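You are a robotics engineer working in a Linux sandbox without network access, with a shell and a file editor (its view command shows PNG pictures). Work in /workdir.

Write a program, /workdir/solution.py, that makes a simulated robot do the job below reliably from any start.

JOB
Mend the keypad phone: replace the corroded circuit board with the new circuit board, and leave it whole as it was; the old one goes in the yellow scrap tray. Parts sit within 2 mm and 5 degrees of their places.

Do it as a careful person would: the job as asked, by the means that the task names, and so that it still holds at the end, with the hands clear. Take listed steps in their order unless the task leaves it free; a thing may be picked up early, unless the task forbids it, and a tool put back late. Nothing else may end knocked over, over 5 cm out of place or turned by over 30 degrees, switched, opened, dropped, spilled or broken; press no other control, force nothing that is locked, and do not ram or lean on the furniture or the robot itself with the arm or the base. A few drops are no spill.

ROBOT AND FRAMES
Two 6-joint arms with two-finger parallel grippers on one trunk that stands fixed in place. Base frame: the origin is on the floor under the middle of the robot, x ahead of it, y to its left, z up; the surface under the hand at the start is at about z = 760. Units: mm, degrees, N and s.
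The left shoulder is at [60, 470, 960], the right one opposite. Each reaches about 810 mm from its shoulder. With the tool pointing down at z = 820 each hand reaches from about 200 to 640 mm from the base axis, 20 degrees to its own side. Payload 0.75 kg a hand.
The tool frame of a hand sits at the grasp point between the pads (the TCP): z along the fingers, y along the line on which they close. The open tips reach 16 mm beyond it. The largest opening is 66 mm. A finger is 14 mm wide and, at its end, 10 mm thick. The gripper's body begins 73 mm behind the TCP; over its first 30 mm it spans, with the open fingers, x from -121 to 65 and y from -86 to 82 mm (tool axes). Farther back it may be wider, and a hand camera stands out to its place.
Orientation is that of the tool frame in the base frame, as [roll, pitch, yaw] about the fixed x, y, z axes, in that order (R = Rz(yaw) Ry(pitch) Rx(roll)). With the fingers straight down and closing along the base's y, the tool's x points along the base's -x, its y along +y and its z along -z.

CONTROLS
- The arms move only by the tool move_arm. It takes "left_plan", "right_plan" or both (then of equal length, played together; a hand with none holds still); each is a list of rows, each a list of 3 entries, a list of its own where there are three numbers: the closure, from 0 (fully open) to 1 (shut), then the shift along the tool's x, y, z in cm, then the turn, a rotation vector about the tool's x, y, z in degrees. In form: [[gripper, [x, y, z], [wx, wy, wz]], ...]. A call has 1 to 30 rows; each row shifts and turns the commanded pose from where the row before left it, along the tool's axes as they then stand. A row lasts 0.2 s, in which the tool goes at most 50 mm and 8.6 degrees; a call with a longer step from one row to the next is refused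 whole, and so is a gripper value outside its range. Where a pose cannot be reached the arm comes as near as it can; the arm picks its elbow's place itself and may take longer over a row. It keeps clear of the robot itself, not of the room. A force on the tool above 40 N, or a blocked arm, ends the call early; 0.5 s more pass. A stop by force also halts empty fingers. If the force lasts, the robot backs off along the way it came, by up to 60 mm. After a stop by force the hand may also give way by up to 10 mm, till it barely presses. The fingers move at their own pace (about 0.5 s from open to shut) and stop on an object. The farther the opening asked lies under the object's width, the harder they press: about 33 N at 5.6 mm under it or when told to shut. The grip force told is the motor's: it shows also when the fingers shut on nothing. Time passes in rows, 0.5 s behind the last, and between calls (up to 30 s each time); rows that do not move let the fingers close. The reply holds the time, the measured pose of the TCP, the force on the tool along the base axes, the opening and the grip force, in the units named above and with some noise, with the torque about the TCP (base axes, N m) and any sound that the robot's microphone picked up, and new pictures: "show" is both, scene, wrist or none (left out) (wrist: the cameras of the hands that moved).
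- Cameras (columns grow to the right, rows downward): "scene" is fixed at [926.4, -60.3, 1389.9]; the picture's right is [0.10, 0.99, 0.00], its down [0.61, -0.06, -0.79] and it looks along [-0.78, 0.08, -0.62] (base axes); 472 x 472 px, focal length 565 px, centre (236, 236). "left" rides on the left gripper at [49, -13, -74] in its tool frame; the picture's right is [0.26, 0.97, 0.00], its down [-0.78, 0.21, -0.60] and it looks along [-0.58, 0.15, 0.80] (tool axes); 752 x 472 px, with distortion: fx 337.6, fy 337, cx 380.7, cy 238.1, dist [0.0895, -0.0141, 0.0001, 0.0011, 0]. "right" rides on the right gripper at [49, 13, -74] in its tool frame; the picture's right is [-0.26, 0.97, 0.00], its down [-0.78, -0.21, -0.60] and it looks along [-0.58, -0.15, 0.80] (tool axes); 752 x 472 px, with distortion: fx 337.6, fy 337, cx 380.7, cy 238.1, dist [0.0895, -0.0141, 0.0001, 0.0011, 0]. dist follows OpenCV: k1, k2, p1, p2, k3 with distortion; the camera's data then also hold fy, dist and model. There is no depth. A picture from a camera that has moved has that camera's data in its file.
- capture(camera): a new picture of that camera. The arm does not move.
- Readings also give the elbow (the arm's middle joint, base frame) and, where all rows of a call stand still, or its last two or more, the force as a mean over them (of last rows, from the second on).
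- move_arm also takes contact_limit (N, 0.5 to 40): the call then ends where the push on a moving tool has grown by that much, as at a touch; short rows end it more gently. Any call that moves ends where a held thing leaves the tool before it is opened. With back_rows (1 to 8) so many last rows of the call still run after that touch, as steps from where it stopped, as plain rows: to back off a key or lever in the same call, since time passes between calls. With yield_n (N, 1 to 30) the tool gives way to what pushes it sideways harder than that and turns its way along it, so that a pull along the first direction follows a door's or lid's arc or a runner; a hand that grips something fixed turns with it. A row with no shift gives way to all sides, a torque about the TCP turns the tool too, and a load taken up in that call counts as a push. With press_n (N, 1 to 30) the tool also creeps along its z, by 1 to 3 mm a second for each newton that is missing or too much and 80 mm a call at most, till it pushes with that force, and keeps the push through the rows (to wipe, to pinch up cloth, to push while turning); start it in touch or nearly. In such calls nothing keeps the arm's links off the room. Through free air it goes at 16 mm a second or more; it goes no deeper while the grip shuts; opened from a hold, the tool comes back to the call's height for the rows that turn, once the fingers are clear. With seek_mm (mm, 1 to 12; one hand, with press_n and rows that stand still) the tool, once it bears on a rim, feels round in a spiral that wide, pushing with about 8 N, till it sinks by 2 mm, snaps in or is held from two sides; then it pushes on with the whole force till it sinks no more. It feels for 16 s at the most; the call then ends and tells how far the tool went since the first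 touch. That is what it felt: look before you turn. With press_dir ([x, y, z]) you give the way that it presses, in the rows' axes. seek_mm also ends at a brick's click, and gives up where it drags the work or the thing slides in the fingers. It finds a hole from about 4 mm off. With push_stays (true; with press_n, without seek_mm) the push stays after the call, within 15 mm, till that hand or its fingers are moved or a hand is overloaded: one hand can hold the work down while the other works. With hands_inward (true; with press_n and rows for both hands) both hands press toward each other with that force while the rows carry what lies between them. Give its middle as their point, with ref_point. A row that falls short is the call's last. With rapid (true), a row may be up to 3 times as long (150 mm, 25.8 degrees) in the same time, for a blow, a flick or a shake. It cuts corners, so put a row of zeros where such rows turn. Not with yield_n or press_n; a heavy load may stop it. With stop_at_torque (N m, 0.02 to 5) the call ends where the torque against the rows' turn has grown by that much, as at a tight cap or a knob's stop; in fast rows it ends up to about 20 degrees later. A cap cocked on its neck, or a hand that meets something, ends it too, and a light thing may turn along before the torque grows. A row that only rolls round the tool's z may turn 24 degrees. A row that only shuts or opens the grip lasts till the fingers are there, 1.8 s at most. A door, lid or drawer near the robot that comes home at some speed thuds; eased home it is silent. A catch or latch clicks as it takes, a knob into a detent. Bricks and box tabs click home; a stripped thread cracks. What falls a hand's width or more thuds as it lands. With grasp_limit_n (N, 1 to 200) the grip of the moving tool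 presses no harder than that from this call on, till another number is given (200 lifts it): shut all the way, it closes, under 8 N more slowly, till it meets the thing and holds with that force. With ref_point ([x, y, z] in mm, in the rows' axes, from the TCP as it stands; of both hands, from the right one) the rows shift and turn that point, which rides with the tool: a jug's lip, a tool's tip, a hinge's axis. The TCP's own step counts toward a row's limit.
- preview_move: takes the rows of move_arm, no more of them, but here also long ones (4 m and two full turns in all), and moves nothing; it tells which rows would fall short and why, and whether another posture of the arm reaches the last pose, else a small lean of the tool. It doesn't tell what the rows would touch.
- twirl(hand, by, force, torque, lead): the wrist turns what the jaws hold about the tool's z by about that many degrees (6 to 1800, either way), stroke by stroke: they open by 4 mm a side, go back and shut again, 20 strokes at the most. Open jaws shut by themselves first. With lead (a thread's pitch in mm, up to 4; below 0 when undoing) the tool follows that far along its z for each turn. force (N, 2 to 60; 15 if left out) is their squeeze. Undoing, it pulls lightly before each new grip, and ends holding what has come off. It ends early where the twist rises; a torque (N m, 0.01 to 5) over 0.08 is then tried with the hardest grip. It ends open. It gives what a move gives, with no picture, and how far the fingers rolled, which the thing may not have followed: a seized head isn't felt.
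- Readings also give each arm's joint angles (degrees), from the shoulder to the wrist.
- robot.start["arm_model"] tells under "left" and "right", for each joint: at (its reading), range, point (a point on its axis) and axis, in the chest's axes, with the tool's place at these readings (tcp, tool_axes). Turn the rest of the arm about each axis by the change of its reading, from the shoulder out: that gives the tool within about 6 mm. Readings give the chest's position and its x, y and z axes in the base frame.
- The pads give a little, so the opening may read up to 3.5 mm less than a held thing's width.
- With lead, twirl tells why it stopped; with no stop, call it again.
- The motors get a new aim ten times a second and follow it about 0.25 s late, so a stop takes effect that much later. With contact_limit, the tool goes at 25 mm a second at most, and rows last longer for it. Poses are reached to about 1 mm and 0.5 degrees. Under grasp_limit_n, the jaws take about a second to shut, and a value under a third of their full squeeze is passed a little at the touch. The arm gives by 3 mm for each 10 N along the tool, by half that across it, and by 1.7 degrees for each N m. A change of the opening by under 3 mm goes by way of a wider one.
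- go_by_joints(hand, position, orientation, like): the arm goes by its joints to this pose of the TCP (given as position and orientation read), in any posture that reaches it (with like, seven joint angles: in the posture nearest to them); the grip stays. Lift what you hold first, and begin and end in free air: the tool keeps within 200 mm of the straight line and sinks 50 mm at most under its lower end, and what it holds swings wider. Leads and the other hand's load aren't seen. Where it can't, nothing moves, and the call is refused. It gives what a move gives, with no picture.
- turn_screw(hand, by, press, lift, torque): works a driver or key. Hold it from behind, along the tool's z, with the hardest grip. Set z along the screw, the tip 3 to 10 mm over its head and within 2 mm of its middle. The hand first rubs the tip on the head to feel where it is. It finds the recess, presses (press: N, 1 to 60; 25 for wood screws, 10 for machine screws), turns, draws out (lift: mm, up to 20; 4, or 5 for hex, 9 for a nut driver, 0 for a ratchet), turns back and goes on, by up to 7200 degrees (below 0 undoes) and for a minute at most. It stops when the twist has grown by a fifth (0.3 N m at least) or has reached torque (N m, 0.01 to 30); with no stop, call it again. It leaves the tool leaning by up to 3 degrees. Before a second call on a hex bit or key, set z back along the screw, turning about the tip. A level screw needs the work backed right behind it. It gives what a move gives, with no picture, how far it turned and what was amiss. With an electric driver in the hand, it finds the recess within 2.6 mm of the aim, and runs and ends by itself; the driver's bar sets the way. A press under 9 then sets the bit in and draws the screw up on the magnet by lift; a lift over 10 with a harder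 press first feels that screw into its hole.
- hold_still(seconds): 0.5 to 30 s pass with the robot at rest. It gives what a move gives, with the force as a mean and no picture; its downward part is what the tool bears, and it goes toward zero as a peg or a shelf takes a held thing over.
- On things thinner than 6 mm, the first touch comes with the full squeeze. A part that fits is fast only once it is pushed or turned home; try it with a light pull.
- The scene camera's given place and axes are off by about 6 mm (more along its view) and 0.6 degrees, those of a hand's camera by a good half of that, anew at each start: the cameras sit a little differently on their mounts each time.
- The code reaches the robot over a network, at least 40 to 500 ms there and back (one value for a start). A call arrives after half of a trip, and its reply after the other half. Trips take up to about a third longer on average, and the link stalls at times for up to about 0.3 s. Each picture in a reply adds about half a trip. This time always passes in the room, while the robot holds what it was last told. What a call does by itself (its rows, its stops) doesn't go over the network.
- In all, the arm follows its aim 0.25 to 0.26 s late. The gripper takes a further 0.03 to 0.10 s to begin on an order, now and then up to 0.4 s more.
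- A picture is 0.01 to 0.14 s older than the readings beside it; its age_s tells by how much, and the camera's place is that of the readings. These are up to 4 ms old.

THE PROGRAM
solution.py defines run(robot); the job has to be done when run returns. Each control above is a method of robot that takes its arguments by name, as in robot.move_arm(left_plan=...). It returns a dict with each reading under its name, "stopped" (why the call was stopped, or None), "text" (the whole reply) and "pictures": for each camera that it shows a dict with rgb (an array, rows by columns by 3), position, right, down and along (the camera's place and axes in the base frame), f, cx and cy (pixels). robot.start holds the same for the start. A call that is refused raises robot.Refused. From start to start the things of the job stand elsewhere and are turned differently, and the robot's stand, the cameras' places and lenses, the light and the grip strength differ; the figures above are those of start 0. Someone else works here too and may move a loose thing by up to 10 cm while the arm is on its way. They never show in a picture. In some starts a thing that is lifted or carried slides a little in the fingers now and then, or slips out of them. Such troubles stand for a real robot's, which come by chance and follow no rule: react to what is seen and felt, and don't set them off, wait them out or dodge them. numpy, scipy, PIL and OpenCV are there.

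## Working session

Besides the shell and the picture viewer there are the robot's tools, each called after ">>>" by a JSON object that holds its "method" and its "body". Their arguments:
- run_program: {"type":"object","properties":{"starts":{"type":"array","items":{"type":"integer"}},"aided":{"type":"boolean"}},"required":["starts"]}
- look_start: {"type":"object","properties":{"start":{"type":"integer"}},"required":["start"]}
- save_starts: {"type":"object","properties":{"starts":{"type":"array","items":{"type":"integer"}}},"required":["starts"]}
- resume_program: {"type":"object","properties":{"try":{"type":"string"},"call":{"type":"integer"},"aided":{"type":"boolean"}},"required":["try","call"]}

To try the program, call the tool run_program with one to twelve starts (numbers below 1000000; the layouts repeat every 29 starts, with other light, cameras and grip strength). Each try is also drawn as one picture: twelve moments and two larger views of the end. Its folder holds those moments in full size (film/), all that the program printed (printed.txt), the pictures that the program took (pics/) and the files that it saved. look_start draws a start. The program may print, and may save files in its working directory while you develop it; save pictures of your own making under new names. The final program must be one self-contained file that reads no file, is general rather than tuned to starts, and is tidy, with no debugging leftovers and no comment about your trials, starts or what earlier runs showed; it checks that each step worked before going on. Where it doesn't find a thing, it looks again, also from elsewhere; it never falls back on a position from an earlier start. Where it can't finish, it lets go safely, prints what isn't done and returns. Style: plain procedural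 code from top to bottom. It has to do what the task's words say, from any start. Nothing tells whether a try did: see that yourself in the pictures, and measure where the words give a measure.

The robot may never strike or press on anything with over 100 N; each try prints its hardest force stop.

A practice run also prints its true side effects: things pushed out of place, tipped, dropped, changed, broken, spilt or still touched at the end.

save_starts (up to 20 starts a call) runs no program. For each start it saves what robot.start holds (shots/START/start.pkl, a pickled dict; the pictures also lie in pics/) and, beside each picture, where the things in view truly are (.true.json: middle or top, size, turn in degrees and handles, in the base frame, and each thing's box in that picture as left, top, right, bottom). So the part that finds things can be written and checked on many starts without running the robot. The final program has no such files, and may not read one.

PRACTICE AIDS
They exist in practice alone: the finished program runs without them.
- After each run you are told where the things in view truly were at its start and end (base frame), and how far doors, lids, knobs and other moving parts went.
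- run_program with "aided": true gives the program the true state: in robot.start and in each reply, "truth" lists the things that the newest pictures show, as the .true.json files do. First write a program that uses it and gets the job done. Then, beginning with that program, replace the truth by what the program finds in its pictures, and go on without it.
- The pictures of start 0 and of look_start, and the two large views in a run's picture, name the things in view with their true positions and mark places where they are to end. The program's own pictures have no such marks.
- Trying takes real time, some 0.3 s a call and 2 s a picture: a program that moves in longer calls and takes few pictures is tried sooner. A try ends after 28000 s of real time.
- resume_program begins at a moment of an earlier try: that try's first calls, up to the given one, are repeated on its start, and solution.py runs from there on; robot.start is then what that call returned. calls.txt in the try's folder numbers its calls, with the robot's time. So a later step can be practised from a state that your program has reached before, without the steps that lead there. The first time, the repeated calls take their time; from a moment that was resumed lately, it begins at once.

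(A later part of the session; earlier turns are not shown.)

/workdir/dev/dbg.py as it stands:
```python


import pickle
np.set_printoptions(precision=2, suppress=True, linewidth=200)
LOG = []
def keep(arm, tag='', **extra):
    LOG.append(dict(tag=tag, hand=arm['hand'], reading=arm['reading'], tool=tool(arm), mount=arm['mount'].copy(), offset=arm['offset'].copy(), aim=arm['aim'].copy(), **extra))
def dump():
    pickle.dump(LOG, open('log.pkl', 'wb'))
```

View /workdir/tmp/a.png

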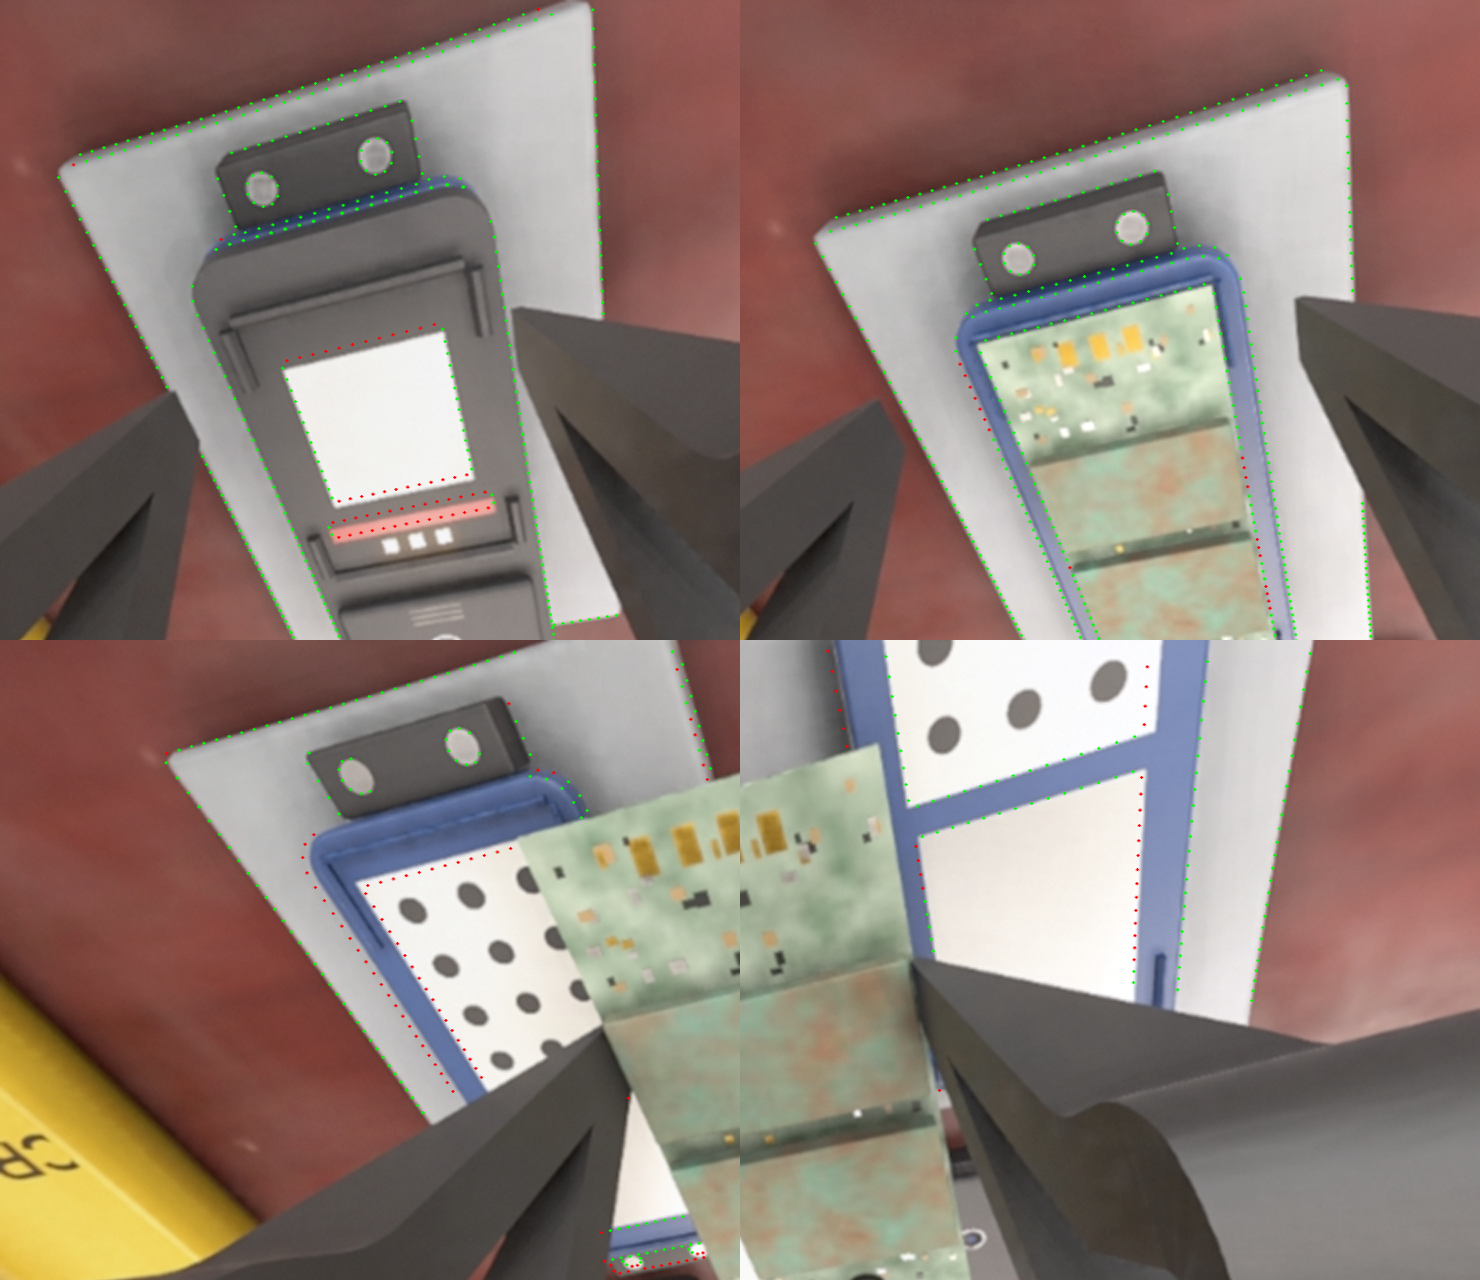

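```bash
cd /workdir/dev; ls -la . ../tmp | head -80; cat mk.sh; cat p0_head.py p1_arm.py
```

```text
.:
total 108
drwxr-xr-x 2 agent agent 4096 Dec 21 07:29 .
drwxr-xr-x 8 agent agent 4096 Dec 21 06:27 ..
-rw-r--r-- 1 agent agent 1081 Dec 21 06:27 base.py
-rw-r--r-- 1 agent agent  352 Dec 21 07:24 dbg.py
-rw-r--r-- 1 agent agent 1324 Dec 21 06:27 e1.py
-rw-r--r-- 1 agent agent 1012 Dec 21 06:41 e2.py
-rw-r--r-- 1 agent agent 1165 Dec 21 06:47 e3.py
-rw-r--r-- 1 agent agent 1012 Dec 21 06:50 e4.py
-rw-r--r-- 1 agent agent 2609 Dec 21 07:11 e5.py
-rw-r--r-- 1 agent agent 1067 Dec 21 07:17 e6.py
-rw-r--r-- 1 agent agent 2347 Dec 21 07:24 e7.py
-rw-r--r-- 1 agent agent 2354 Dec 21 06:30 geo.py
-rw-r--r-- 1 agent agent  634 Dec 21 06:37 kin.py
-rw-r--r-- 1 agent agent   87 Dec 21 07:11 mk.sh
-rw-r--r-- 1 agent agent 2169 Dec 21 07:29 models.py
-rw-r--r-- 1 agent agent  838 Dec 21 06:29 mont.py
-rw-r--r-- 1 agent agent 2298 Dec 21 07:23 off.py
-rw-r--r-- 1 agent agent 1347 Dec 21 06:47 p0_head.py
-rw-r--r-- 1 agent agent 5243 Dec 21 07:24 p1_arm.py
-rw-r--r-- 1 agent agent 9605 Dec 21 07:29 p2_fit.py
-rw-r--r-- 1 agent agent 8598 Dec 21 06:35 vis0.py
-rw-r--r-- 1 agent agent 2637 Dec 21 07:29 x1.py

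../tmp:
total 29280
drwxr-xr-x 2 agent agent     4096 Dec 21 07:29 .
drwxr-xr-x 8 agent agent     4096 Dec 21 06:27 ..
-rw-r--r-- 1 agent agent  1865059 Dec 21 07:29 a.png
-rw-r--r-- 1 agent agent  1668507 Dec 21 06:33 b.png
-rw-r--r-- 1 agent agent     1241 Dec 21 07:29 q.py
-rw-r--r-- 1 agent agent      305 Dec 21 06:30 t1.py
-rw-r--r-- 1 agent agent     2029 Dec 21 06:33 t2.py
-rw-r--r-- 1 agent agent     1196 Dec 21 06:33 t3.py
-rw-r--r-- 1 agent agent      662 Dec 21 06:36 t4.py
-rw-r--r-- 1 agent agent      489 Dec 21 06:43 t5.py
-rw-r--r-- 1 agent agent      700 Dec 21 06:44 t6.py
-rw-r--r-- 1 agent agent      948 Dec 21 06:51 t7.py
-rw-r--r-- 1 agent agent 26398905 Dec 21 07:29 views.pkl
cd /workdir/dev; cat p0_head.py p1_arm.py p2_fit.py dbg.py x1.py "$@" > ../solution.py
import cv2
import numpy as np
from numpy.linalg import inv, norm
from scipy.ndimage import gaussian_filter1d, maximum_filter1d
from scipy.spatial import ConvexHull

TABLE = 760.0
TIP = 16.0
OPEN = 66.0


class Trouble(Exception):
    """A step did not work."""


# ---------------------------------------------------------------- poses (4 x 4, mm and degrees)

def pose(x=0.0, y=0.0, z=0.0, rx=0.0, ry=0.0, rz=0.0):
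    m = np.eye(4)
    m[:3, :3] = cv2.Rodrigues(np.radians([rx, ry, rz]))[0]
    m[:3, 3] = x, y, z
    return m


def unpose(m):
    r = m[:3, :3]
    axis = np.array([r[2, 1] - r[1, 2], r[0, 2] - r[2, 0], r[1, 0] - r[0, 1]]) / 2
    cos = (np.trace(r) - 1) / 2
    if cos < -0.9:
        return np.r_[m[:3, 3], np.degrees(cv2.Rodrigues(np.ascontiguousarray(r))[0].ravel())]
    return np.r_[m[:3, 3], axis * np.degrees(np.arctan2(norm(axis), cos)) / max(norm(axis), 1e-12)]


def apply(m, points):
    return np.asarray(points, float) @ m[:3, :3].T + m[:3, 3]


def heading(m):
    return np.degrees(np.arctan2(m[1, 0], m[0, 0]))


def slope(m):
    return np.degrees(np.arccos(np.clip(m[2, 2], -1, 1)))


def wrap(angle):
    return (angle + 180) % 360 - 180


def shifted(m, x=0.0, y=0.0, z=0.0):
    return pose(x, y, z) @ m


def between(a, b, share):
    return a @ pose(*(unpose(inv(a) @ b) * share))


DOWN = pose(ry=180)


# ---------------------------------------------------------------- arms

JOINTS = [0, 1, 3, 4, 5, 6]
MOUNT = {'left': pose(48.55, -12.86, -73.33, -31.16, -24.01, 72.44),
         'right': pose(48.55, 12.86, -73.33, -25.66, -33.36, 100.8)}
SAG = np.array([0, -0.75, 0.1, 0, -0.15, 0])
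FRICTION = np.array([0.12, 1.2, 0.33, 0.15, 0.28, 0.15])


def make_arm(robot, hand):
    start, model = robot.start, robot.start['arm_model'][hand]
    chest = pose(*start['chest position'])
    chest[:3, :3] = np.array(start['chest axes']).T
    tool = pose(*model['tcp'])
    tool[:3, :3] = model['tool_axes']
    u, _, vt = np.linalg.svd(tool[:3, :3].T)
    tool[:3, :3] = u @ vt
    axes = np.array(model['axis'])[JOINTS] @ chest[:3, :3].T
    q = np.array(start[hand + '_joint angles'])[JOINTS]
    return dict(robot=robot, hand=hand, side=1 if hand == 'left' else -1, reading=start,
                axes=axes / norm(axes, axis=1)[:, None], points=apply(chest, np.array(model['point'])[JOINTS]),
                at=np.array(model['at'])[JOINTS], range=np.array(model['range'])[JOINTS], tool=chest @ tool,
                q=q, aim=q.copy(), offset=np.zeros(6), grip=0.0, mount=MOUNT[hand])


def forward(arm, q):
    """The tool's pose at these joint angles, and its change per degree of each joint."""
    m, axes, points = np.eye(4), [], []
    for axis, point, angle in zip(arm['axes'], arm['points'], q - arm['at']):
        axes.append(m[:3, :3] @ axis)
        points.append(apply(m, point))
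        turn = pose(0, 0, 0, *(axis * angle))
        turn[:3, 3] = point - turn[:3, :3] @ point
        m = m @ turn
    m = m @ arm['tool']
    return m, np.c_[np.radians(np.cross(axes, m[:3, 3] - np.array(points))), axes].T


def inverse(arm, goal, q, least_bend=12.0):
    """Joint angles near q for a pose, or None if it is out of reach."""
    q = q.copy()
    for _ in range(40):
        m, jac = forward(arm, q)
        error = np.r_[goal[:3, 3] - m[:3, 3], m[:3, :3] @ unpose(inv(m) @ goal)[3:]]
        if norm(error) < 0.005:
            inside = (q > arm['range'][:, 0] + 4).all() and (q < arm['range'][:, 1] - 4).all()
            return q if inside and q[2] > least_bend else None
        step = np.linalg.solve(jac.T @ jac + 1e-4 * np.eye(6), jac.T @ error)
        q += step * min(1, 15 / np.abs(step).max())
        q[2] = max(q[2], 3)
    return None


def tool(arm):
    """Best estimate of where the tool truly is."""
    return forward(arm, arm['q'] + arm['offset'])[0]


def opening(arm):
    return arm['reading'][arm['hand'] + '_opening']


def force(arm):
    reading, hand = arm['reading'], arm['hand']
    return np.array(reading.get(hand + '_mean force', reading[hand + '_ft_force']))


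def take_reading(arm, reading):
    arm['reading'] = reading
    arm['q'] = np.array(reading[arm['hand'] + '_joint angles'])[JOINTS]
    return reading


def send(arm, aims, show=False, **options):
    """Send joint aims as rows of tool steps."""
    rows, last = [], forward(arm, arm['aim'])[0]
    for aim in aims:
        goal = forward(arm, aim)[0]
        step = unpose(inv(last) @ goal)
        count = int(max(norm(step[:3]) / 48, norm(step[3:]) / 8.3)) + 1
        for k in range(count):
            step = unpose(inv(last) @ goal) / (count - k)
            rows.append([arm['grip'], (step[:3] / 10).tolist(), step[3:].tolist()])
            last = last @ pose(*step)
    arm['aim'] = aims[-1].copy()
    for k in range(0, len(rows), 30):
        picture = 'wrist' if show and k + 30 >= len(rows) else 'none'
        plan = {arm['hand'] + '_plan': rows[k:k + 30]}
        reading = take_reading(arm, arm['robot'].move_arm(show=picture, **plan, **options))
        if reading['stopped']:
            arm['aim'] = arm['q'] + SAG
            break
    return reading


def dead_band(arm, q):
    """Half the play that friction gives each joint; the shoulder's grows with the reach."""
    reach = norm(forward(arm, q)[0][:2, 3] - arm['points'][0, :2])
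    return FRICTION * [1, 0.25 + reach / 690, 1, 1, 1, 1]


def move(arm, *goals, pace=30.0, show=False, free=True, **options):
    """Go through the goals in straight lines, leading each joint by its dead band; then centre the aims."""
    last, path = tool(arm), [arm['q'] + arm['offset']]
    for goal in goals:
        step = unpose(inv(last) @ goal)
        count = int(max(norm(step[:3]) / pace, norm(step[3:]) / min(7.0, pace / 3))) + 1
        for k in range(1, count + 1):
            path.append(inverse(arm, between(last, goal, k / count), path[-1]))
            if path[-1] is None:
                raise Trouble('the %s hand cannot reach %s' % (arm['hand'], goal[:3, 3].round()))
        last = goal
    path = np.array(path) - arm['offset']
    way, aims = np.zeros(6), []
    for k in range(1, len(path)):
        ahead = path[min(k + 2, len(path) - 1)] - path[k - 1]
        way = np.where(np.abs(ahead) > 0.06, np.sign(ahead), way)
        aims.append(path[k] + SAG + way * dead_band(arm, path[k]))
    reading = send(arm, aims + aims[-1:] * 2 + [path[-1] + SAG], show, **options)
    if free and not reading['stopped']:
        far = norm(tool(arm)[:3, 3] - last[:3, 3]) > 3.5
        arm['aim'] -= (path[-1] - arm['q']) * (0.7 if far else 0.3)
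    return reading
```

```bash
cd /workdir/dev; cat p2_fit.py dbg.py x1.py
```

```text
# ---------------------------------------------------------------- fitting solids to a picture's edges

COLOURS = dict(table=(135, 80, 76), plate=(190, 190, 190), plate_side=(125, 120, 118), blue=(95, 115, 170),
               blue_side=(65, 78, 118), dark=(58, 56, 54), black=(25, 25, 28), green=(75, 160, 100),
               white=(230, 230, 226), steel=(175, 175, 182), sky=(120, 175, 235), yellow=(225, 185, 50),
               red=(235, 85, 75), mould=(170, 195, 160), rust=(160, 155, 120), hidden=(0, 0, 0))
PAINT = {name: k for k, name in enumerate(COLOURS)}
RGB = np.array(list(COLOURS.values()), float)
CHANNELS = np.array([[0.58, 0.58, 0.58], [1.6, -1.6, 0], [-0.9, -0.9, 1.8]])


def rect(x0, x1, y0, y1, radius=0.0):
    corners = [(x1 - radius, y0 + radius), (x1 - radius, y1 - radius), (x0 + radius, y1 - radius), (x0 + radius, y0 + radius)]
    if not radius:
        return np.array(corners, float)
    arcs = np.radians(90 * np.arange(-1, 3)[:, None] + np.linspace(0, 90, 5))
    return np.vstack([np.c_[x + radius * np.cos(a), y + radius * np.sin(a)] for (x, y), a in zip(corners, arcs)])


def disc(x, y, radius):
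    angles = np.arange(10) * np.pi / 5
    return np.c_[x + radius * np.cos(angles), y + radius * np.sin(angles)]


def edge(a, b, spacing=2.5):
    """Points along a line, each with the line's direction."""
    count = max(1, round(norm(b - a) / spacing))
    return np.c_[a + np.outer((np.arange(count) + 0.5) / count, b - a), np.tile((b - a) / norm(b - a), (count, 1))]


def prism(outline, z0, z1, top, side=None, edges=True):
    """A convex solid: its planes, their paints and points on its edges."""
    ends = np.roll(outline, -1, 0)
    normals = (ends - outline)[:, ::-1] * [1, -1] / norm(ends - outline, axis=1)[:, None]
    walls = np.c_[normals, np.zeros(len(outline)), (normals * outline).sum(1)]
    levels = [z1, z0] if z1 - z0 > 0.5 else [z1]
    points = np.vstack([edge(np.r_[a, z], np.r_[b, z]) for a, b in zip(outline, ends) for z in levels])
    return dict(planes=np.vstack([[0, 0, 1, z1], [0, 0, -1, -z0], walls]), edges=points if edges else points[:0],
                paints=np.array([PAINT[top]] + [PAINT[side or top]] * (len(outline) + 1)))


def fingers(gap, paint='hidden'):
    solids = []
    for side in (-1, 1):
        flip, out = np.array([1, side, 1]), np.array([0, gap / 2, 0])
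        tip = (np.array([[8, 0, 16.6], [8, 0.8, 16.6], [-2.15, 0.8, 16.6], [-2.15, 0, 16.6]]) + out) * flip
        root = (np.array([[17.4, 4.2, -29.7], [17.4, 21.2, -29.7], [-18.1, 21.2, -29.7], [-18.1, 4.2, -29.7]]) + out) * flip
        planes = np.unique(ConvexHull(np.vstack([tip, tip + 1.8 * (root - tip)])).equations.round(6), axis=0) * [1, 1, 1, -1]
        points = np.vstack([edge(tip[0], tip[3], 1.0), edge(tip[1], tip[1] + 0.8 * (root[1] - tip[1]), 1.4),
                            edge(tip[3], tip[3] + 1.2 * (root[3] - tip[3]), 1.4)])
        solids.append(dict(planes=planes, paints=np.full(len(planes), PAINT[paint]), edges=points))
    return solids


def project(pic, points):
    x, y = points[..., 0] / points[..., 2], points[..., 1] / points[..., 2]
    k1, k2, p1, p2, k3 = pic.get('dist', np.zeros(5))
    r2 = x * x + y * y
    radial = 1 + r2 * (k1 + r2 * (k2 + r2 * k3))
    u = pic['f'] * (x * radial + 2 * p1 * x * y + p2 * (r2 + 2 * x * x)) + pic['cx'] - 0.5
    v = pic.get('fy', pic['f']) * (y * radial + p1 * (r2 + 2 * y * y) + 2 * p2 * x * y) + pic['cy'] - 0.5
    return np.stack([u, v], -1)


def rays(pic, pixels):
    lens = np.array([[pic['f'], 0, pic['cx'] - 0.5], [0, pic.get('fy', pic['f']), pic['cy'] - 0.5], [0, 0, 1]])
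    flat = cv2.undistortPoints(np.asarray(pixels, float).reshape(-1, 1, 2), lens, np.array(pic.get('dist', np.zeros(5)), float))
    return np.c_[flat.reshape(-1, 2), np.ones(len(flat))]


def cast(bodies, directions):
    """Depth and paint of the first solid that each camera ray meets."""
    depth, paint = np.full(len(directions), 1e9), np.zeros(len(directions), int)
    for solids, seen in bodies:
        origin, local = inv(seen)[:3, 3], directions @ seen[:3, :3]
        for solid in solids:
            normals = solid['planes'][:, :3]
            rate = local @ normals.T
            rate[np.abs(rate) < 1e-9] = 1e-9
            reach = (solid['planes'][:, 3] - normals @ origin) / rate
            entry = np.where(rate < 0, reach, -1e9)
            near = entry.max(1)
            hit = (near < np.where(rate > 0, reach, 1e9).min(1)) & (near > 0) & (near < depth)
            depth[hit], paint[hit] = near[hit], solid['paints'][entry[hit].argmax(1)]
    return depth, paint


def visible_edges(pic, solids, seen, others):
    """Edge points that show a change of colour: index, place, pixel, normal and that change."""
    edges = np.vstack([solid['edges'] for solid in solids])
    points = apply(seen, edges[:, :3])
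    index = np.flatnonzero((points[:, 2] > 15) & (norm(points[:, :2], axis=1) < 1.5 * points[:, 2]))
    pixels = project(pic, points[index])
    inside = ((pixels > 4) & (pixels < np.array(pic['rgb'].shape[1::-1]) - 5)).all(1)
    index, pixels = index[inside], pixels[inside]
    if len(index) == 0:
        return index, edges[index, :3], pixels, pixels, edges[index, :3]
    along = project(pic, points[index] + 0.1 * edges[index, 3:] @ seen[:3, :3].T) - pixels
    normals = along[:, ::-1] * [-1, 1] / (norm(along, axis=1)[:, None] + 1e-12)
    probes = np.vstack([pixels + gap * normals for gap in (-2.2, -0.3, 0.3, 2.2)])
    depth, paint = (a.reshape(4, -1) for a in cast([(solids, seen)] + list(others), rays(pic, probes)))
    keep = ((np.abs(depth[1:3].min(0) - points[index, 2]) < 1.5) & (paint != PAINT['hidden']).all(0)
            & (paint[0] == paint[1]) & (paint[1] != paint[2]) & (paint[2] == paint[3]))
    return index[keep], edges[index[keep], :3], pixels[keep], normals[keep], (RGB[paint[2]] - RGB[paint[1]])[keep]


def edge_strength(pic, pixels, normals, change, reach):
    """How strongly the picture changes in the expected way, in half pixels along each normal."""
    steps = np.arange(-reach - 3, reach + 3.01, 0.5)
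    image, profile = pic['rgb'].astype(np.float32), 0
    for aside in (-1.5, 0, 1.5):
        at = (pixels[:, None] + steps[:, None] * normals[:, None] + aside * (normals[:, ::-1] * [1, -1])[:, None]).astype(np.float32)
        profile = profile + cv2.remap(image, at[..., 0], at[..., 1], cv2.INTER_LINEAR, borderMode=cv2.BORDER_REPLICATE) / 3
    gradient = 2 * gaussian_filter1d(profile @ CHANNELS.T, 1.6, axis=1, order=1)[:, 6:-6]
    expected = change @ CHANNELS.T
    strength = (gradient * (expected / norm(expected, axis=1)[:, None])[:, None]).sum(2).clip(0)
    return steps[6:-6], strength * (strength / (norm(gradient, axis=2) + 1e-6)) ** 2


def nearest_peaks(steps, strength, centre, width):
    peak = (strength >= maximum_filter1d(strength, 3, axis=1)) & (strength > 2.0)
    peak[:, [0, -1]] = False
    score = peak * np.sqrt(strength) * np.exp(-0.5 * ((steps - centre[:, None]) / width) ** 2)
    k = score.argmax(1).clip(1, len(steps) - 2)
    a, b, c = (strength[np.arange(len(k)), k + d] for d in (-1, 0, 1))
    return steps[k] + (0.25 * (a - c) / np.minimum(a - 2 * b + c, -1e-6)).clip(-0.5, 0.5), score.max(1) > 1e-3


def fit(pic, solids, guess, spread, others=(), pivot=np.eye(4), reaches=(24, 8, 4, 3)):
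    """Fit a body's pose in the camera's frame; spread is the doubt of the guess along and about the pivot's axes."""
    random, seen, prior = np.random.default_rng(0), guess, np.array(spread, float) ** -2
    for reach in reaches:
        index, points, pixels, normals, change = visible_edges(pic, solids, seen, others)
        if len(points) < 12:
            return dict(seen=guess, share=0.0, count=0, doubt=np.array(spread, float))
        steps, strength = edge_strength(pic, pixels, normals, change, reach)
        nudged = [project(pic, apply(seen @ pivot @ pose(*d) @ inv(pivot), points)) for d in 0.01 * np.eye(6)]
        jac = 100 * ((np.array(nudged) - pixels) * normals).sum(2).T
        moved, step = unpose(inv(guess @ pivot) @ seen @ pivot), np.zeros(6)
        if reach > 5:
            ridges = strength.clip(0, 12) / 12 * (strength >= maximum_filter1d(strength, 5, axis=1))
            cloud = inv(np.diag(prior) + jac.T @ jac / len(jac) / (reach / 2) ** 2)
            for blur in np.geomspace(reach / 5, 1, 5):
                reward = np.pad((5 * blur * gaussian_filter1d(ridges, 2 * blur, axis=1)).clip(0, 1), ((0, 0), (1, 1)))
                tries = random.multivariate_normal(step, cloud, 1200)
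                cells = np.rint(2 * (tries @ jac.T + reach) + 1).astype(int).clip(0, len(steps) + 1)
                score = reward[np.arange(len(jac)), cells].mean(1) - 0.005 * (tries + moved) ** 2 @ prior
                best = tries[np.argsort(-score)[:30]]
                step, cloud = best.mean(0), 1.5 * np.cov(best.T) + 0.05 * cloud
        for width in (2.0, 1.5, 1.0, 1.0):
            found, ok = nearest_peaks(steps, strength, jac @ step, width)
            weight = ok * (1 - ((found - jac @ step) / (2 * width)) ** 2).clip(0) ** 2 / 4
            information = (jac.T * weight) @ jac + np.diag(prior)
            step = np.linalg.solve(information, (jac.T * weight) @ found - prior * moved)
        seen = seen @ pivot @ pose(*step) @ inv(pivot)
    good = ok & (np.abs(found - jac @ step) < 1.2)
    return dict(seen=seen, share=good.mean(), count=good.sum(), doubt=np.sqrt(np.diag(inv(information))),
                dbg=dict(idx=index, P=points, uv=pixels + normals * found[:, None], nrm=normals, good=good, ok=ok, e=found - jac @ step))


import pickle
np.set_printoptions(precision=2, suppress=True, linewidth=200)
LOG = []
def keep(arm, tag='', **extra):
    LOG.append(dict(tag=tag, hand=arm['hand'], reading=arm['reading'], tool=tool(arm), mount=arm['mount'].copy(), offset=arm['offset'].copy(), aim=arm['aim'].copy(), **extra))
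def dump():
    pickle.dump(LOG, open('log.pkl', 'wb'))


def stack():
    return [prism(rect(-74.7,74.7,-47.6,47.6),0,10.7,'plate','plate_side'),
      prism(rect(-59.5,59.5,-26.5,26.5,7.3),32.8,42,'blue','blue_side'),
      prism(rect(-59,59,-26,26,7),26.2,32.8,'dark'),
      prism(rect(-59,59,-26,26,7),21,26.2,'blue','blue_side'),
      prism(rect(37.9,47.5,-4.9,4.9),42,42.01,'black'),
      prism(rect(-69.7,-59,-16.8,16.8),10.7,21.7,'dark'),
      prism(disc(-64.9,10,2.8),21.7,22,'steel'),
      prism(disc(-64.9,-10,2.8),21.7,22,'steel')]

def calibrate(arm):
    pic = arm['reading']['pictures'][arm['hand']]
    m = MOUNT[arm['hand']]
    best = max((fit(pic, fingers(opening(arm), 'dark'), inv(m @ pose(z=d)), [2.5, 2.5, 4, .3, .3, .3], pivot=m, reaches=(30, 10, 4, 3)) for d in (-8, 0, 8)), key=lambda f: f['count'])
    arm['mount'] = inv(best['seen'])
    print('mount', unpose(inv(m) @ arm['mount']), best['share'])

def relocate(arm, holder, solids, spread=(5, 5, 5, 3, 3, 3), reaches=(24, 8, 4, 3), others=()):
    pic = arm['reading']['pictures'][arm['hand']]
    t = tool(arm)
    f = fit(pic, solids, inv(t @ arm['mount']) @ holder, spread, [(fingers(opening(arm)), inv(arm['mount']))] + list(others), pivot=inv(holder) @ t, reaches=reaches)
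    true = holder @ inv(arm['mount'] @ f['seen'])
    arm['offset'] = inverse(arm, true, arm['q'] + arm['offset'], 3) - arm['q']
    return f

def err(arm, goal):
    t = tool(arm)
    return np.r_[t[:3, 3] - goal[:3, 3], unpose(t @ inv(goal))[3:]]

def grip(arm, value, rows=2, show=False, **options):
    arm['grip'] = value
    return send(arm, [arm['aim'].copy()] * rows, show, **options)

T0 = [0]
def note(arm, tag, ref=None):
    t = tool(arm)
    r = arm['reading']
    u = unpose(inv(ref) @ t @ inv(DOWN)) if ref is not None else unpose(t @ inv(DOWN))
    print('%-8s' % tag, 'dt %.1f' % (r['time'] - T0[0]), u.round(1), 'F', force(arm).round(1), 'open', opening(arm), 'gf', r[arm['hand'] + '_gripper_force'], r['stopped'] or '', [l for l in r['text'].split('\n') if 'heard' in l.lower()] or '')
    T0[0] = r['time']
    keep(arm, tag)

def base():
    return [prism(rect(-74.7,74.7,-47.6,47.6),0,10.7,'plate','plate_side'),
      prism(rect(-69.7,-59,-16.8,16.8),10.7,21.7,'dark'),
      prism(disc(-64.9,10,2.8),21.7,22,'steel'),
      prism(disc(-64.9,-10,2.8),21.7,22,'steel'),
      prism(rect(-59,59,-26,26,7),21,26.2,'blue','blue_side')]
def with_frame():
    return base() + [prism(rect(-59,59,-26,26,7),26.2,32.8,'dark')]
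def with_battery():
    return with_frame() + [prism(rect(-47,15,-20,20),33,41,'white')]
def truth(arm, name):
    return [t for t in arm['reading'].get('truth', []) if name in t['name']]
```

```bash
cd /workdir/dev; cat models.py off.py; cat tmp/q.py 2>/dev/null || cat ../tmp/q.py; cat e5.py e7.py
```

```text
Q=dict(px0=-74.7,px1=74.7,py=47.6,pz=10.7,c0=-69.7,c1=-59,cy=16.8,cz=21.7,sx=64.9,sy=10,sr=2.8,
 hx=59,hy=26,hr=7,hz0=21,hz1=26.2,m0=-49,m1=3,my=18,d0=8,d1=48,dy=18,
 fx=59,fy=26,fr=7,fz=32.8,l0=-38.5,l1=-4,ly=15,r0=1.5,r1=6,ry=18,k0=24,k1=53,ky=23,kz=37,
 b0=-47,b1=15,by=20,bz=41,s0=6,s1=13.5,sy2=19,
 vx=59.5,vy=26.5,vr=7.3,vz=42,w0=37.9,w1=47.5,wy=4.9,
 ox=54,oy=21,oz=28,oc=7,a0=-28,a1=-4,e0=3,e1=33,ay=20,az=31.2,lx=43,lr=3.8,lz=31)
def m_base(q):
    out=[prism(rect(q['px0'],q['px1'],-q['py'],q['py']),0,q['pz'],'plate','plate_side'),
      prism(rect(-q['hx'],q['hx'],-q['hy'],q['hy'],q['hr']),q['hz0'],q['hz1'],'blue','blue_side')]
    out+=[prism(rect(q['c0'],q['c1'],-q['cy'],q['cy']),q['pz'],q['cz'],'dark'),prism(rect(-q['c1'],-q['c0'],-q['cy'],q['cy']),q['pz'],q['cz'],'dark')]
    out+=[prism(disc(a*q['sx'],b*q['sy'],q['sr']),q['cz'],q['cz']+.3,'steel') for a in(-1,1) for b in(-1,1)]
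    out+=[prism(rect(q['m0'],q['m1'],-q['my'],q['my']),q['hz1'],q['hz1']+.05,'white'),prism(rect(q['d0'],q['d1'],-q['dy'],q['dy']),q['hz1'],q['hz1']+.05,'white')]
    return out
def m_frame(q):
    return [prism(rect(-q['fx'],q['fx'],-q['fy'],q['fy'],q['fr']),q['hz1'],q['fz'],'dark'),
      prism(rect(q['l0'],q['l1'],-q['ly'],q['ly']),q['fz'],q['fz']+.05,'white'),prism(rect(q['r0'],q['r1'],-q['ry'],q['ry']),q['fz'],q['fz']+.05,'red'),
      prism(rect(q['k0'],q['k1'],-q['ky'],q['ky']),q['fz'],q['kz'],'dark')]
def m_battery(q):
    return [prism(rect(q['b0'],q['b1'],-q['by'],q['by']),q['fz'],q['bz'],'white'),prism(rect(q['s0'],q['s1'],-q['sy2'],q['sy2']),q['bz'],q['bz']+.05,'red')]
def m_cover(q):
    return [prism(rect(-q['vx'],q['vx'],-q['vy'],q['vy'],q['vr']),q['fz'],q['vz'],'blue','blue_side'),prism(rect(q['w0'],q['w1'],-q['wy'],q['wy']),q['vz'],q['vz']+.01,'black')]
def m_board(q,pcb='mould',can='mould'):
    x,y,c=q['ox'],q['oy'],q['oc']
    return [prism(np.array([[x,c-y],[x,y],[-x,y],[-x,-y],[x-c,-y]],float),q['hz1'],q['oz'],pcb),
            prism(rect(q['a0'],q['a1'],-q['ay'],q['ay']),q['oz'],q['az'],can), prism(rect(q['e0'],q['e1'],-q['ay'],q['ay']),q['oz'],q['az'],can),
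            prism(disc(q['lx'],0,q['lr']),q['oz'],q['lz'],'dark')]
import sys, pickle
sys.path.insert(0,'/workdir/dev')
from mont import mont
from geo import ortho, load
for _f in ('p0_head','p1_arm','p2_fit'): exec(open('/workdir/dev/%s.py'%_f).read())
np.set_printoptions(precision=2, suppress=True, linewidth=200)
def draw(pic,fs,sc=2,gamma=.8):
    im=cv2.resize((255*(pic['rgb'][:,:,::-1]/255.)**gamma).astype(np.uint8),None,fx=sc,fy=sc,interpolation=cv2.INTER_CUBIC)
    for f in (fs if isinstance(fs,list) else [fs]):
        if 'dbg' not in f: continue
        uv=(project(pic,apply(f['seen'],f['dbg']['P']))+.5)*sc-.5
        for q,g in zip(uv,f['dbg']['good']): cv2.circle(im,(int(q[0]*16),int(q[1]*16)),14,(0,255,0) if g else (0,0,255),-1,cv2.LINE_AA,4)
    return im
def calib(q,free,views,iters=4,sigma=(5,5,5,3,3,3),reach=(4,3),psig=3.):
    """views: dict(pic,seen,others,fn)"""
    q=dict(q)
    for it in range(iters):
        n=len(free); H=np.eye(n)/psig**2; b=np.zeros(n); fs=[]
        for v in views:
            g=v['fn']; f=fit(v['pic'],g(q),v['seen'],sigma,v.get('others',()),reaches=reach); fs.append(f)
            if 'dbg' not in f: continue
            d=f['dbg']; M=v['seen']=f['seen']; w=d['ok']*np.clip(1-(d['e']/3)**2,0,1)**2
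            uv=project(v['pic'],apply(M,d['P'])); e=((d['uv']-uv)*d['nrm']).sum(1)
            Jp=np.array([((project(v['pic'],apply(M@pose(*x),d['P']))-uv)*d['nrm']).sum(1)*100 for x in .01*np.eye(6)]).T; Jq=[]
            for k in free:
                P=np.vstack([s['edges'] for s in g({**q,k:q[k]+1e-5})])[d['idx'],:3]
                Jq.append(((project(v['pic'],apply(M,P))-uv)*d['nrm']).sum(1)*1e5)
            Jq=np.array(Jq).T; Jq[np.abs(Jq)>100]=0
            Hp=inv((Jp.T*w)@Jp+np.diag(np.array(sigma,float)**-2)); X=(Jq.T*w)@Jp
            H+=(Jq.T*w)@Jq-X@Hp@X.T; b+=(Jq.T*w)@e-X@Hp@((Jp.T*w)@e)
        d=np.linalg.solve(H,b); sd=np.sqrt(np.diag(inv(H)))
        for k,x in zip(free,d): q[k]+=x
    print(', '.join(f'{k}={q[k]:.2f}({s:.2f})' for k,s in zip(free,sd)))
    print('share',np.array([f['share'] for f in fs]),'rms',np.array([np.sqrt((f['dbg']['e'][f['dbg']['good']]**2).mean()) if 'dbg' in f else 0 for f in fs]))
    return q,fs
def picof(l): return l['reading']['pictures'].get(l['hand'])
def hand_of(l): return [(fingers(l['reading'][l['hand']+'_opening']), inv(l['mount']))]
exec(open('dev/off.py').read()); exec(open('dev/models.py').read())
L=load('runs/013_start0'); K=load('runs/015_start0'); holder=pose(350,-50,760)
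for k,l in enumerate(L): print(k,l['tag'],end='; ')
def V(l,fn,others=()): return dict(pic=picof(l),seen=inv(l['tool']@l['mount'])@holder,others=hand_of(l)+list(others),fn=fn)
f_all=lambda q:m_base(q)+m_frame(q)+m_cover(q); f_bat=lambda q:m_base(q)+m_frame(q)+m_battery(q); f_fr=lambda q:m_base(q)+m_frame(q); f_old=lambda q:m_base(q)+m_board(q)
views=[V(L[k],f_all) for k in (0,3,6)]+[V(L[k],f_bat) for k in (17,20,23)]+[V(L[k],f_fr) for k in (34,35,36,37,38,42,46)]+[V(L[k],f_old) for k in range(57,63)]+[V(K[3],f_old)]
g=[l for l in K if l['tag']=='grip'][0]
for l in K[-5:-1]:
    f=fit(picof(l),m_board(Q),inv(g['tool']@g['mount'])@holder,(3,3,3,3,3,3),hand_of(l)); 
    views.append(V(l,m_base,[(m_board(Q),f['seen'])]))
for v in views:
    f=fit(v['pic'],v['fn'](Q),v['seen'],(5,5,5,3,3,3),v['others']); v['seen']=f['seen']; v['f']=f
print([round(v['f']['share'],2) for v in views])
pickle.dump([{k:x for k,x in v.items() if k!='fn'} for v in views],open('tmp/views.pkl','wb'))
mont([draw(views[k]['pic'],views[k]['f'],2)[0:640,x:x+740] for k,x in ((6,400),(16,400),(20,0),(22,700))],2)

def servo(arm, holder, S, goal, tol=0.9, n=5):
    for k in range(n):
        move(arm, goal, pace=8, show=True)
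        f = relocate(arm, holder, S); note(arm, 'servo', holder)
        e = err(arm, goal)
        if np.abs(e[:2]).max() < tol and abs(e[2]) < 1.2: break
    print('share', f['share'], 'offset', arm['offset'], 'st', arm['stiction'])

def take(arm, holder, S, x, z, width, spot, zt):
    arm['grip'] = 1 - min(66, width + 13) / 66
    move(arm, holder @ pose(x - 10, 0, 110) @ DOWN, show=True)
    f = relocate(arm, holder, S, (8, 8, 8, 4, 4, 4), (50, 20, 8, 4, 3)); note(arm, 'first', holder)
    servo(arm, holder, S, holder @ pose(x, 0, z + 14) @ DOWN, 1.5)
    servo(arm, holder, S, holder @ pose(x, 0, z) @ DOWN)
    grip(arm, 1.0, 4, show=True); note(arm, 'grip', holder)
    t0 = tool(arm)
    for dz in (4, 10, 30):
        move(arm, shifted(t0, z=dz), pace=4, free=False, show=dz > 4); note(arm, 'lift%d' % dz, holder)
    move(arm, shifted(t0, z=70), show=True); note(arm, 'high', holder)
    goal = spot @ pose(x, 0, z - zt) @ DOWN
    move(arm, shifted(goal, z=100), shifted(goal, z=10), pace=20, show=True); note(arm, 'low', spot)
    move(arm, shifted(goal, z=-6), pace=2, free=False, contact_limit=4, show=True); note(arm, 'down', spot)
    grip(arm, 1 - min(66, width + 13) / 66, 3, show=True); note(arm, 'open', spot)
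    move(arm, shifted(goal, z=40), show=True); note(arm, 'up', spot)
    move(arm, shifted(goal, z=100, x=-20), show=True); note(arm, 'up', spot)

def run(robot):
    arms = {h: make_arm(robot, h) for h in ('left', 'right')}
    c = [t for t in robot.start['truth'] if t['name'] == 'keypad phone holder'][0]['centre']
    holder = pose(c[0], c[1], TABLE)
    arm, other = (arms['left'], arms['right']) if c[1] > 0 else (arms['right'], arms['left'])
    for a in (arm, other): calibrate(a)
    move(other, pose(280, 330 * other['side'], 1050) @ DOWN)
    try:
        take(arm, holder, stack(), 0, 52, 53, pose(330, -310, TABLE), 32.8)
        take(arm, holder, with_battery(), -16, 52.5, 40, pose(490, -230, TABLE), 33)
        for p in [(-40, 0, 70), (0, 0, 70), (0, 30, 70), (30, -30, 70)]:
            move(arm, holder @ pose(*p) @ DOWN, show=True); note(arm, 'look', holder)
        take(arm, holder, with_frame(), 0, 45, 52, pose(475, -110, TABLE, rz=90), 26)
        arm['grip'] = 0
        for p in [(0, 0, 110), (0, 0, 60), (50, 0, 70), (-50, 0, 60), (0, 30, 70), (0, -30, 70)]:
            move(arm, holder @ pose(*p) @ DOWN, show=True); note(arm, 'look', holder)
        print(truth(arm, 'circuit'), truth(arm, 'shell'))
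    finally:
        dump()

def old_board():
    return [prism(np.array([[54,-14],[54,21],[-54,21],[-54,-21],[47,-21]],float),26.2,28,'green'),
            prism(rect(-28,-4,-20,20),28,31.2,'green'), prism(rect(3,33,-20,20),28,31.2,'green')]
def servo(arm, holder, S, goal, tol=0.9, n=5, others=()):
    for k in range(n):
        move(arm, goal, pace=8, show=True)
        f = relocate(arm, holder, S, others=others); note(arm, 'servo', holder)
        e = err(arm, goal)
        if np.abs(e[:2]).max() < tol and abs(e[2]) < 1.2: break
    print('share', f['share'], 'offset', arm['offset'])

def run(robot):
    print([k for k in robot.start if 'model' in k])
    arm = make_arm(robot, 'right')
    arm['mount'] = MOUNT['right'] @ pose(2.88, 0.17, -2.87, 0.06, 0.18, 0.11)
    arm['offset'] = np.array([-0.06, -0.07, 0.37, -0.04, -0.32, 1.89])
    arm['aim'] = arm['q'] + SAG
    holder = pose(350, -50, TABLE)
    S = base() + old_board()
    try:
        arm['grip'] = 1 - 47 / 66
        servo(arm, holder, S, holder @ pose(-20, 0, 60) @ DOWN)
        servo(arm, holder, S, holder @ pose(-20, 0, 47) @ DOWN, .6)
        q0 = arm['q'] + arm['offset']
        way = np.array([0, 1, 1, 0, -1, 0])
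        for z in (45, 43.5, 42, 40.5, 39, 37.5, 36):
            q = inverse(arm, holder @ pose(-20, 0, z) @ DOWN, q0) - arm['offset']
            send(arm, [q + SAG + way * dead_band(arm, q)] * 3, show=True)
            off = arm['offset'].copy(); note(arm, 'press%.1f' % z, holder)
            relocate(arm, holder, S); note(arm, '  seen', holder); arm['offset'] = off
        for s in (.5, 0, -.5):
            send(arm, [q + SAG + s * way * dead_band(arm, q)] * 3, show=True)
            off = arm['offset'].copy(); note(arm, 'lead%.1f' % s, holder)
            relocate(arm, holder, S); note(arm, '  seen', holder); arm['offset'] = off
        servo(arm, holder, S, holder @ pose(-20, 0, 43.5) @ DOWN, .9)
        grip(arm, 1.0, 4, show=True); note(arm, 'grip', holder)
        t0 = tool(arm)
        move(arm, shifted(t0, z=10), pace=4, free=False, show=True); note(arm, 'lift', holder)
        move(arm, shifted(t0, z=40), show=True); note(arm, 'high', holder)
        for p in [(-20, 50, 80), (-50, -45, 75), (20, -45, 70), (20, 50, 70), (-20, 0, 80)]:
            move(arm, holder @ pose(*p) @ DOWN, show=True); note(arm, 'look', holder)
    finally:
        dump()
```

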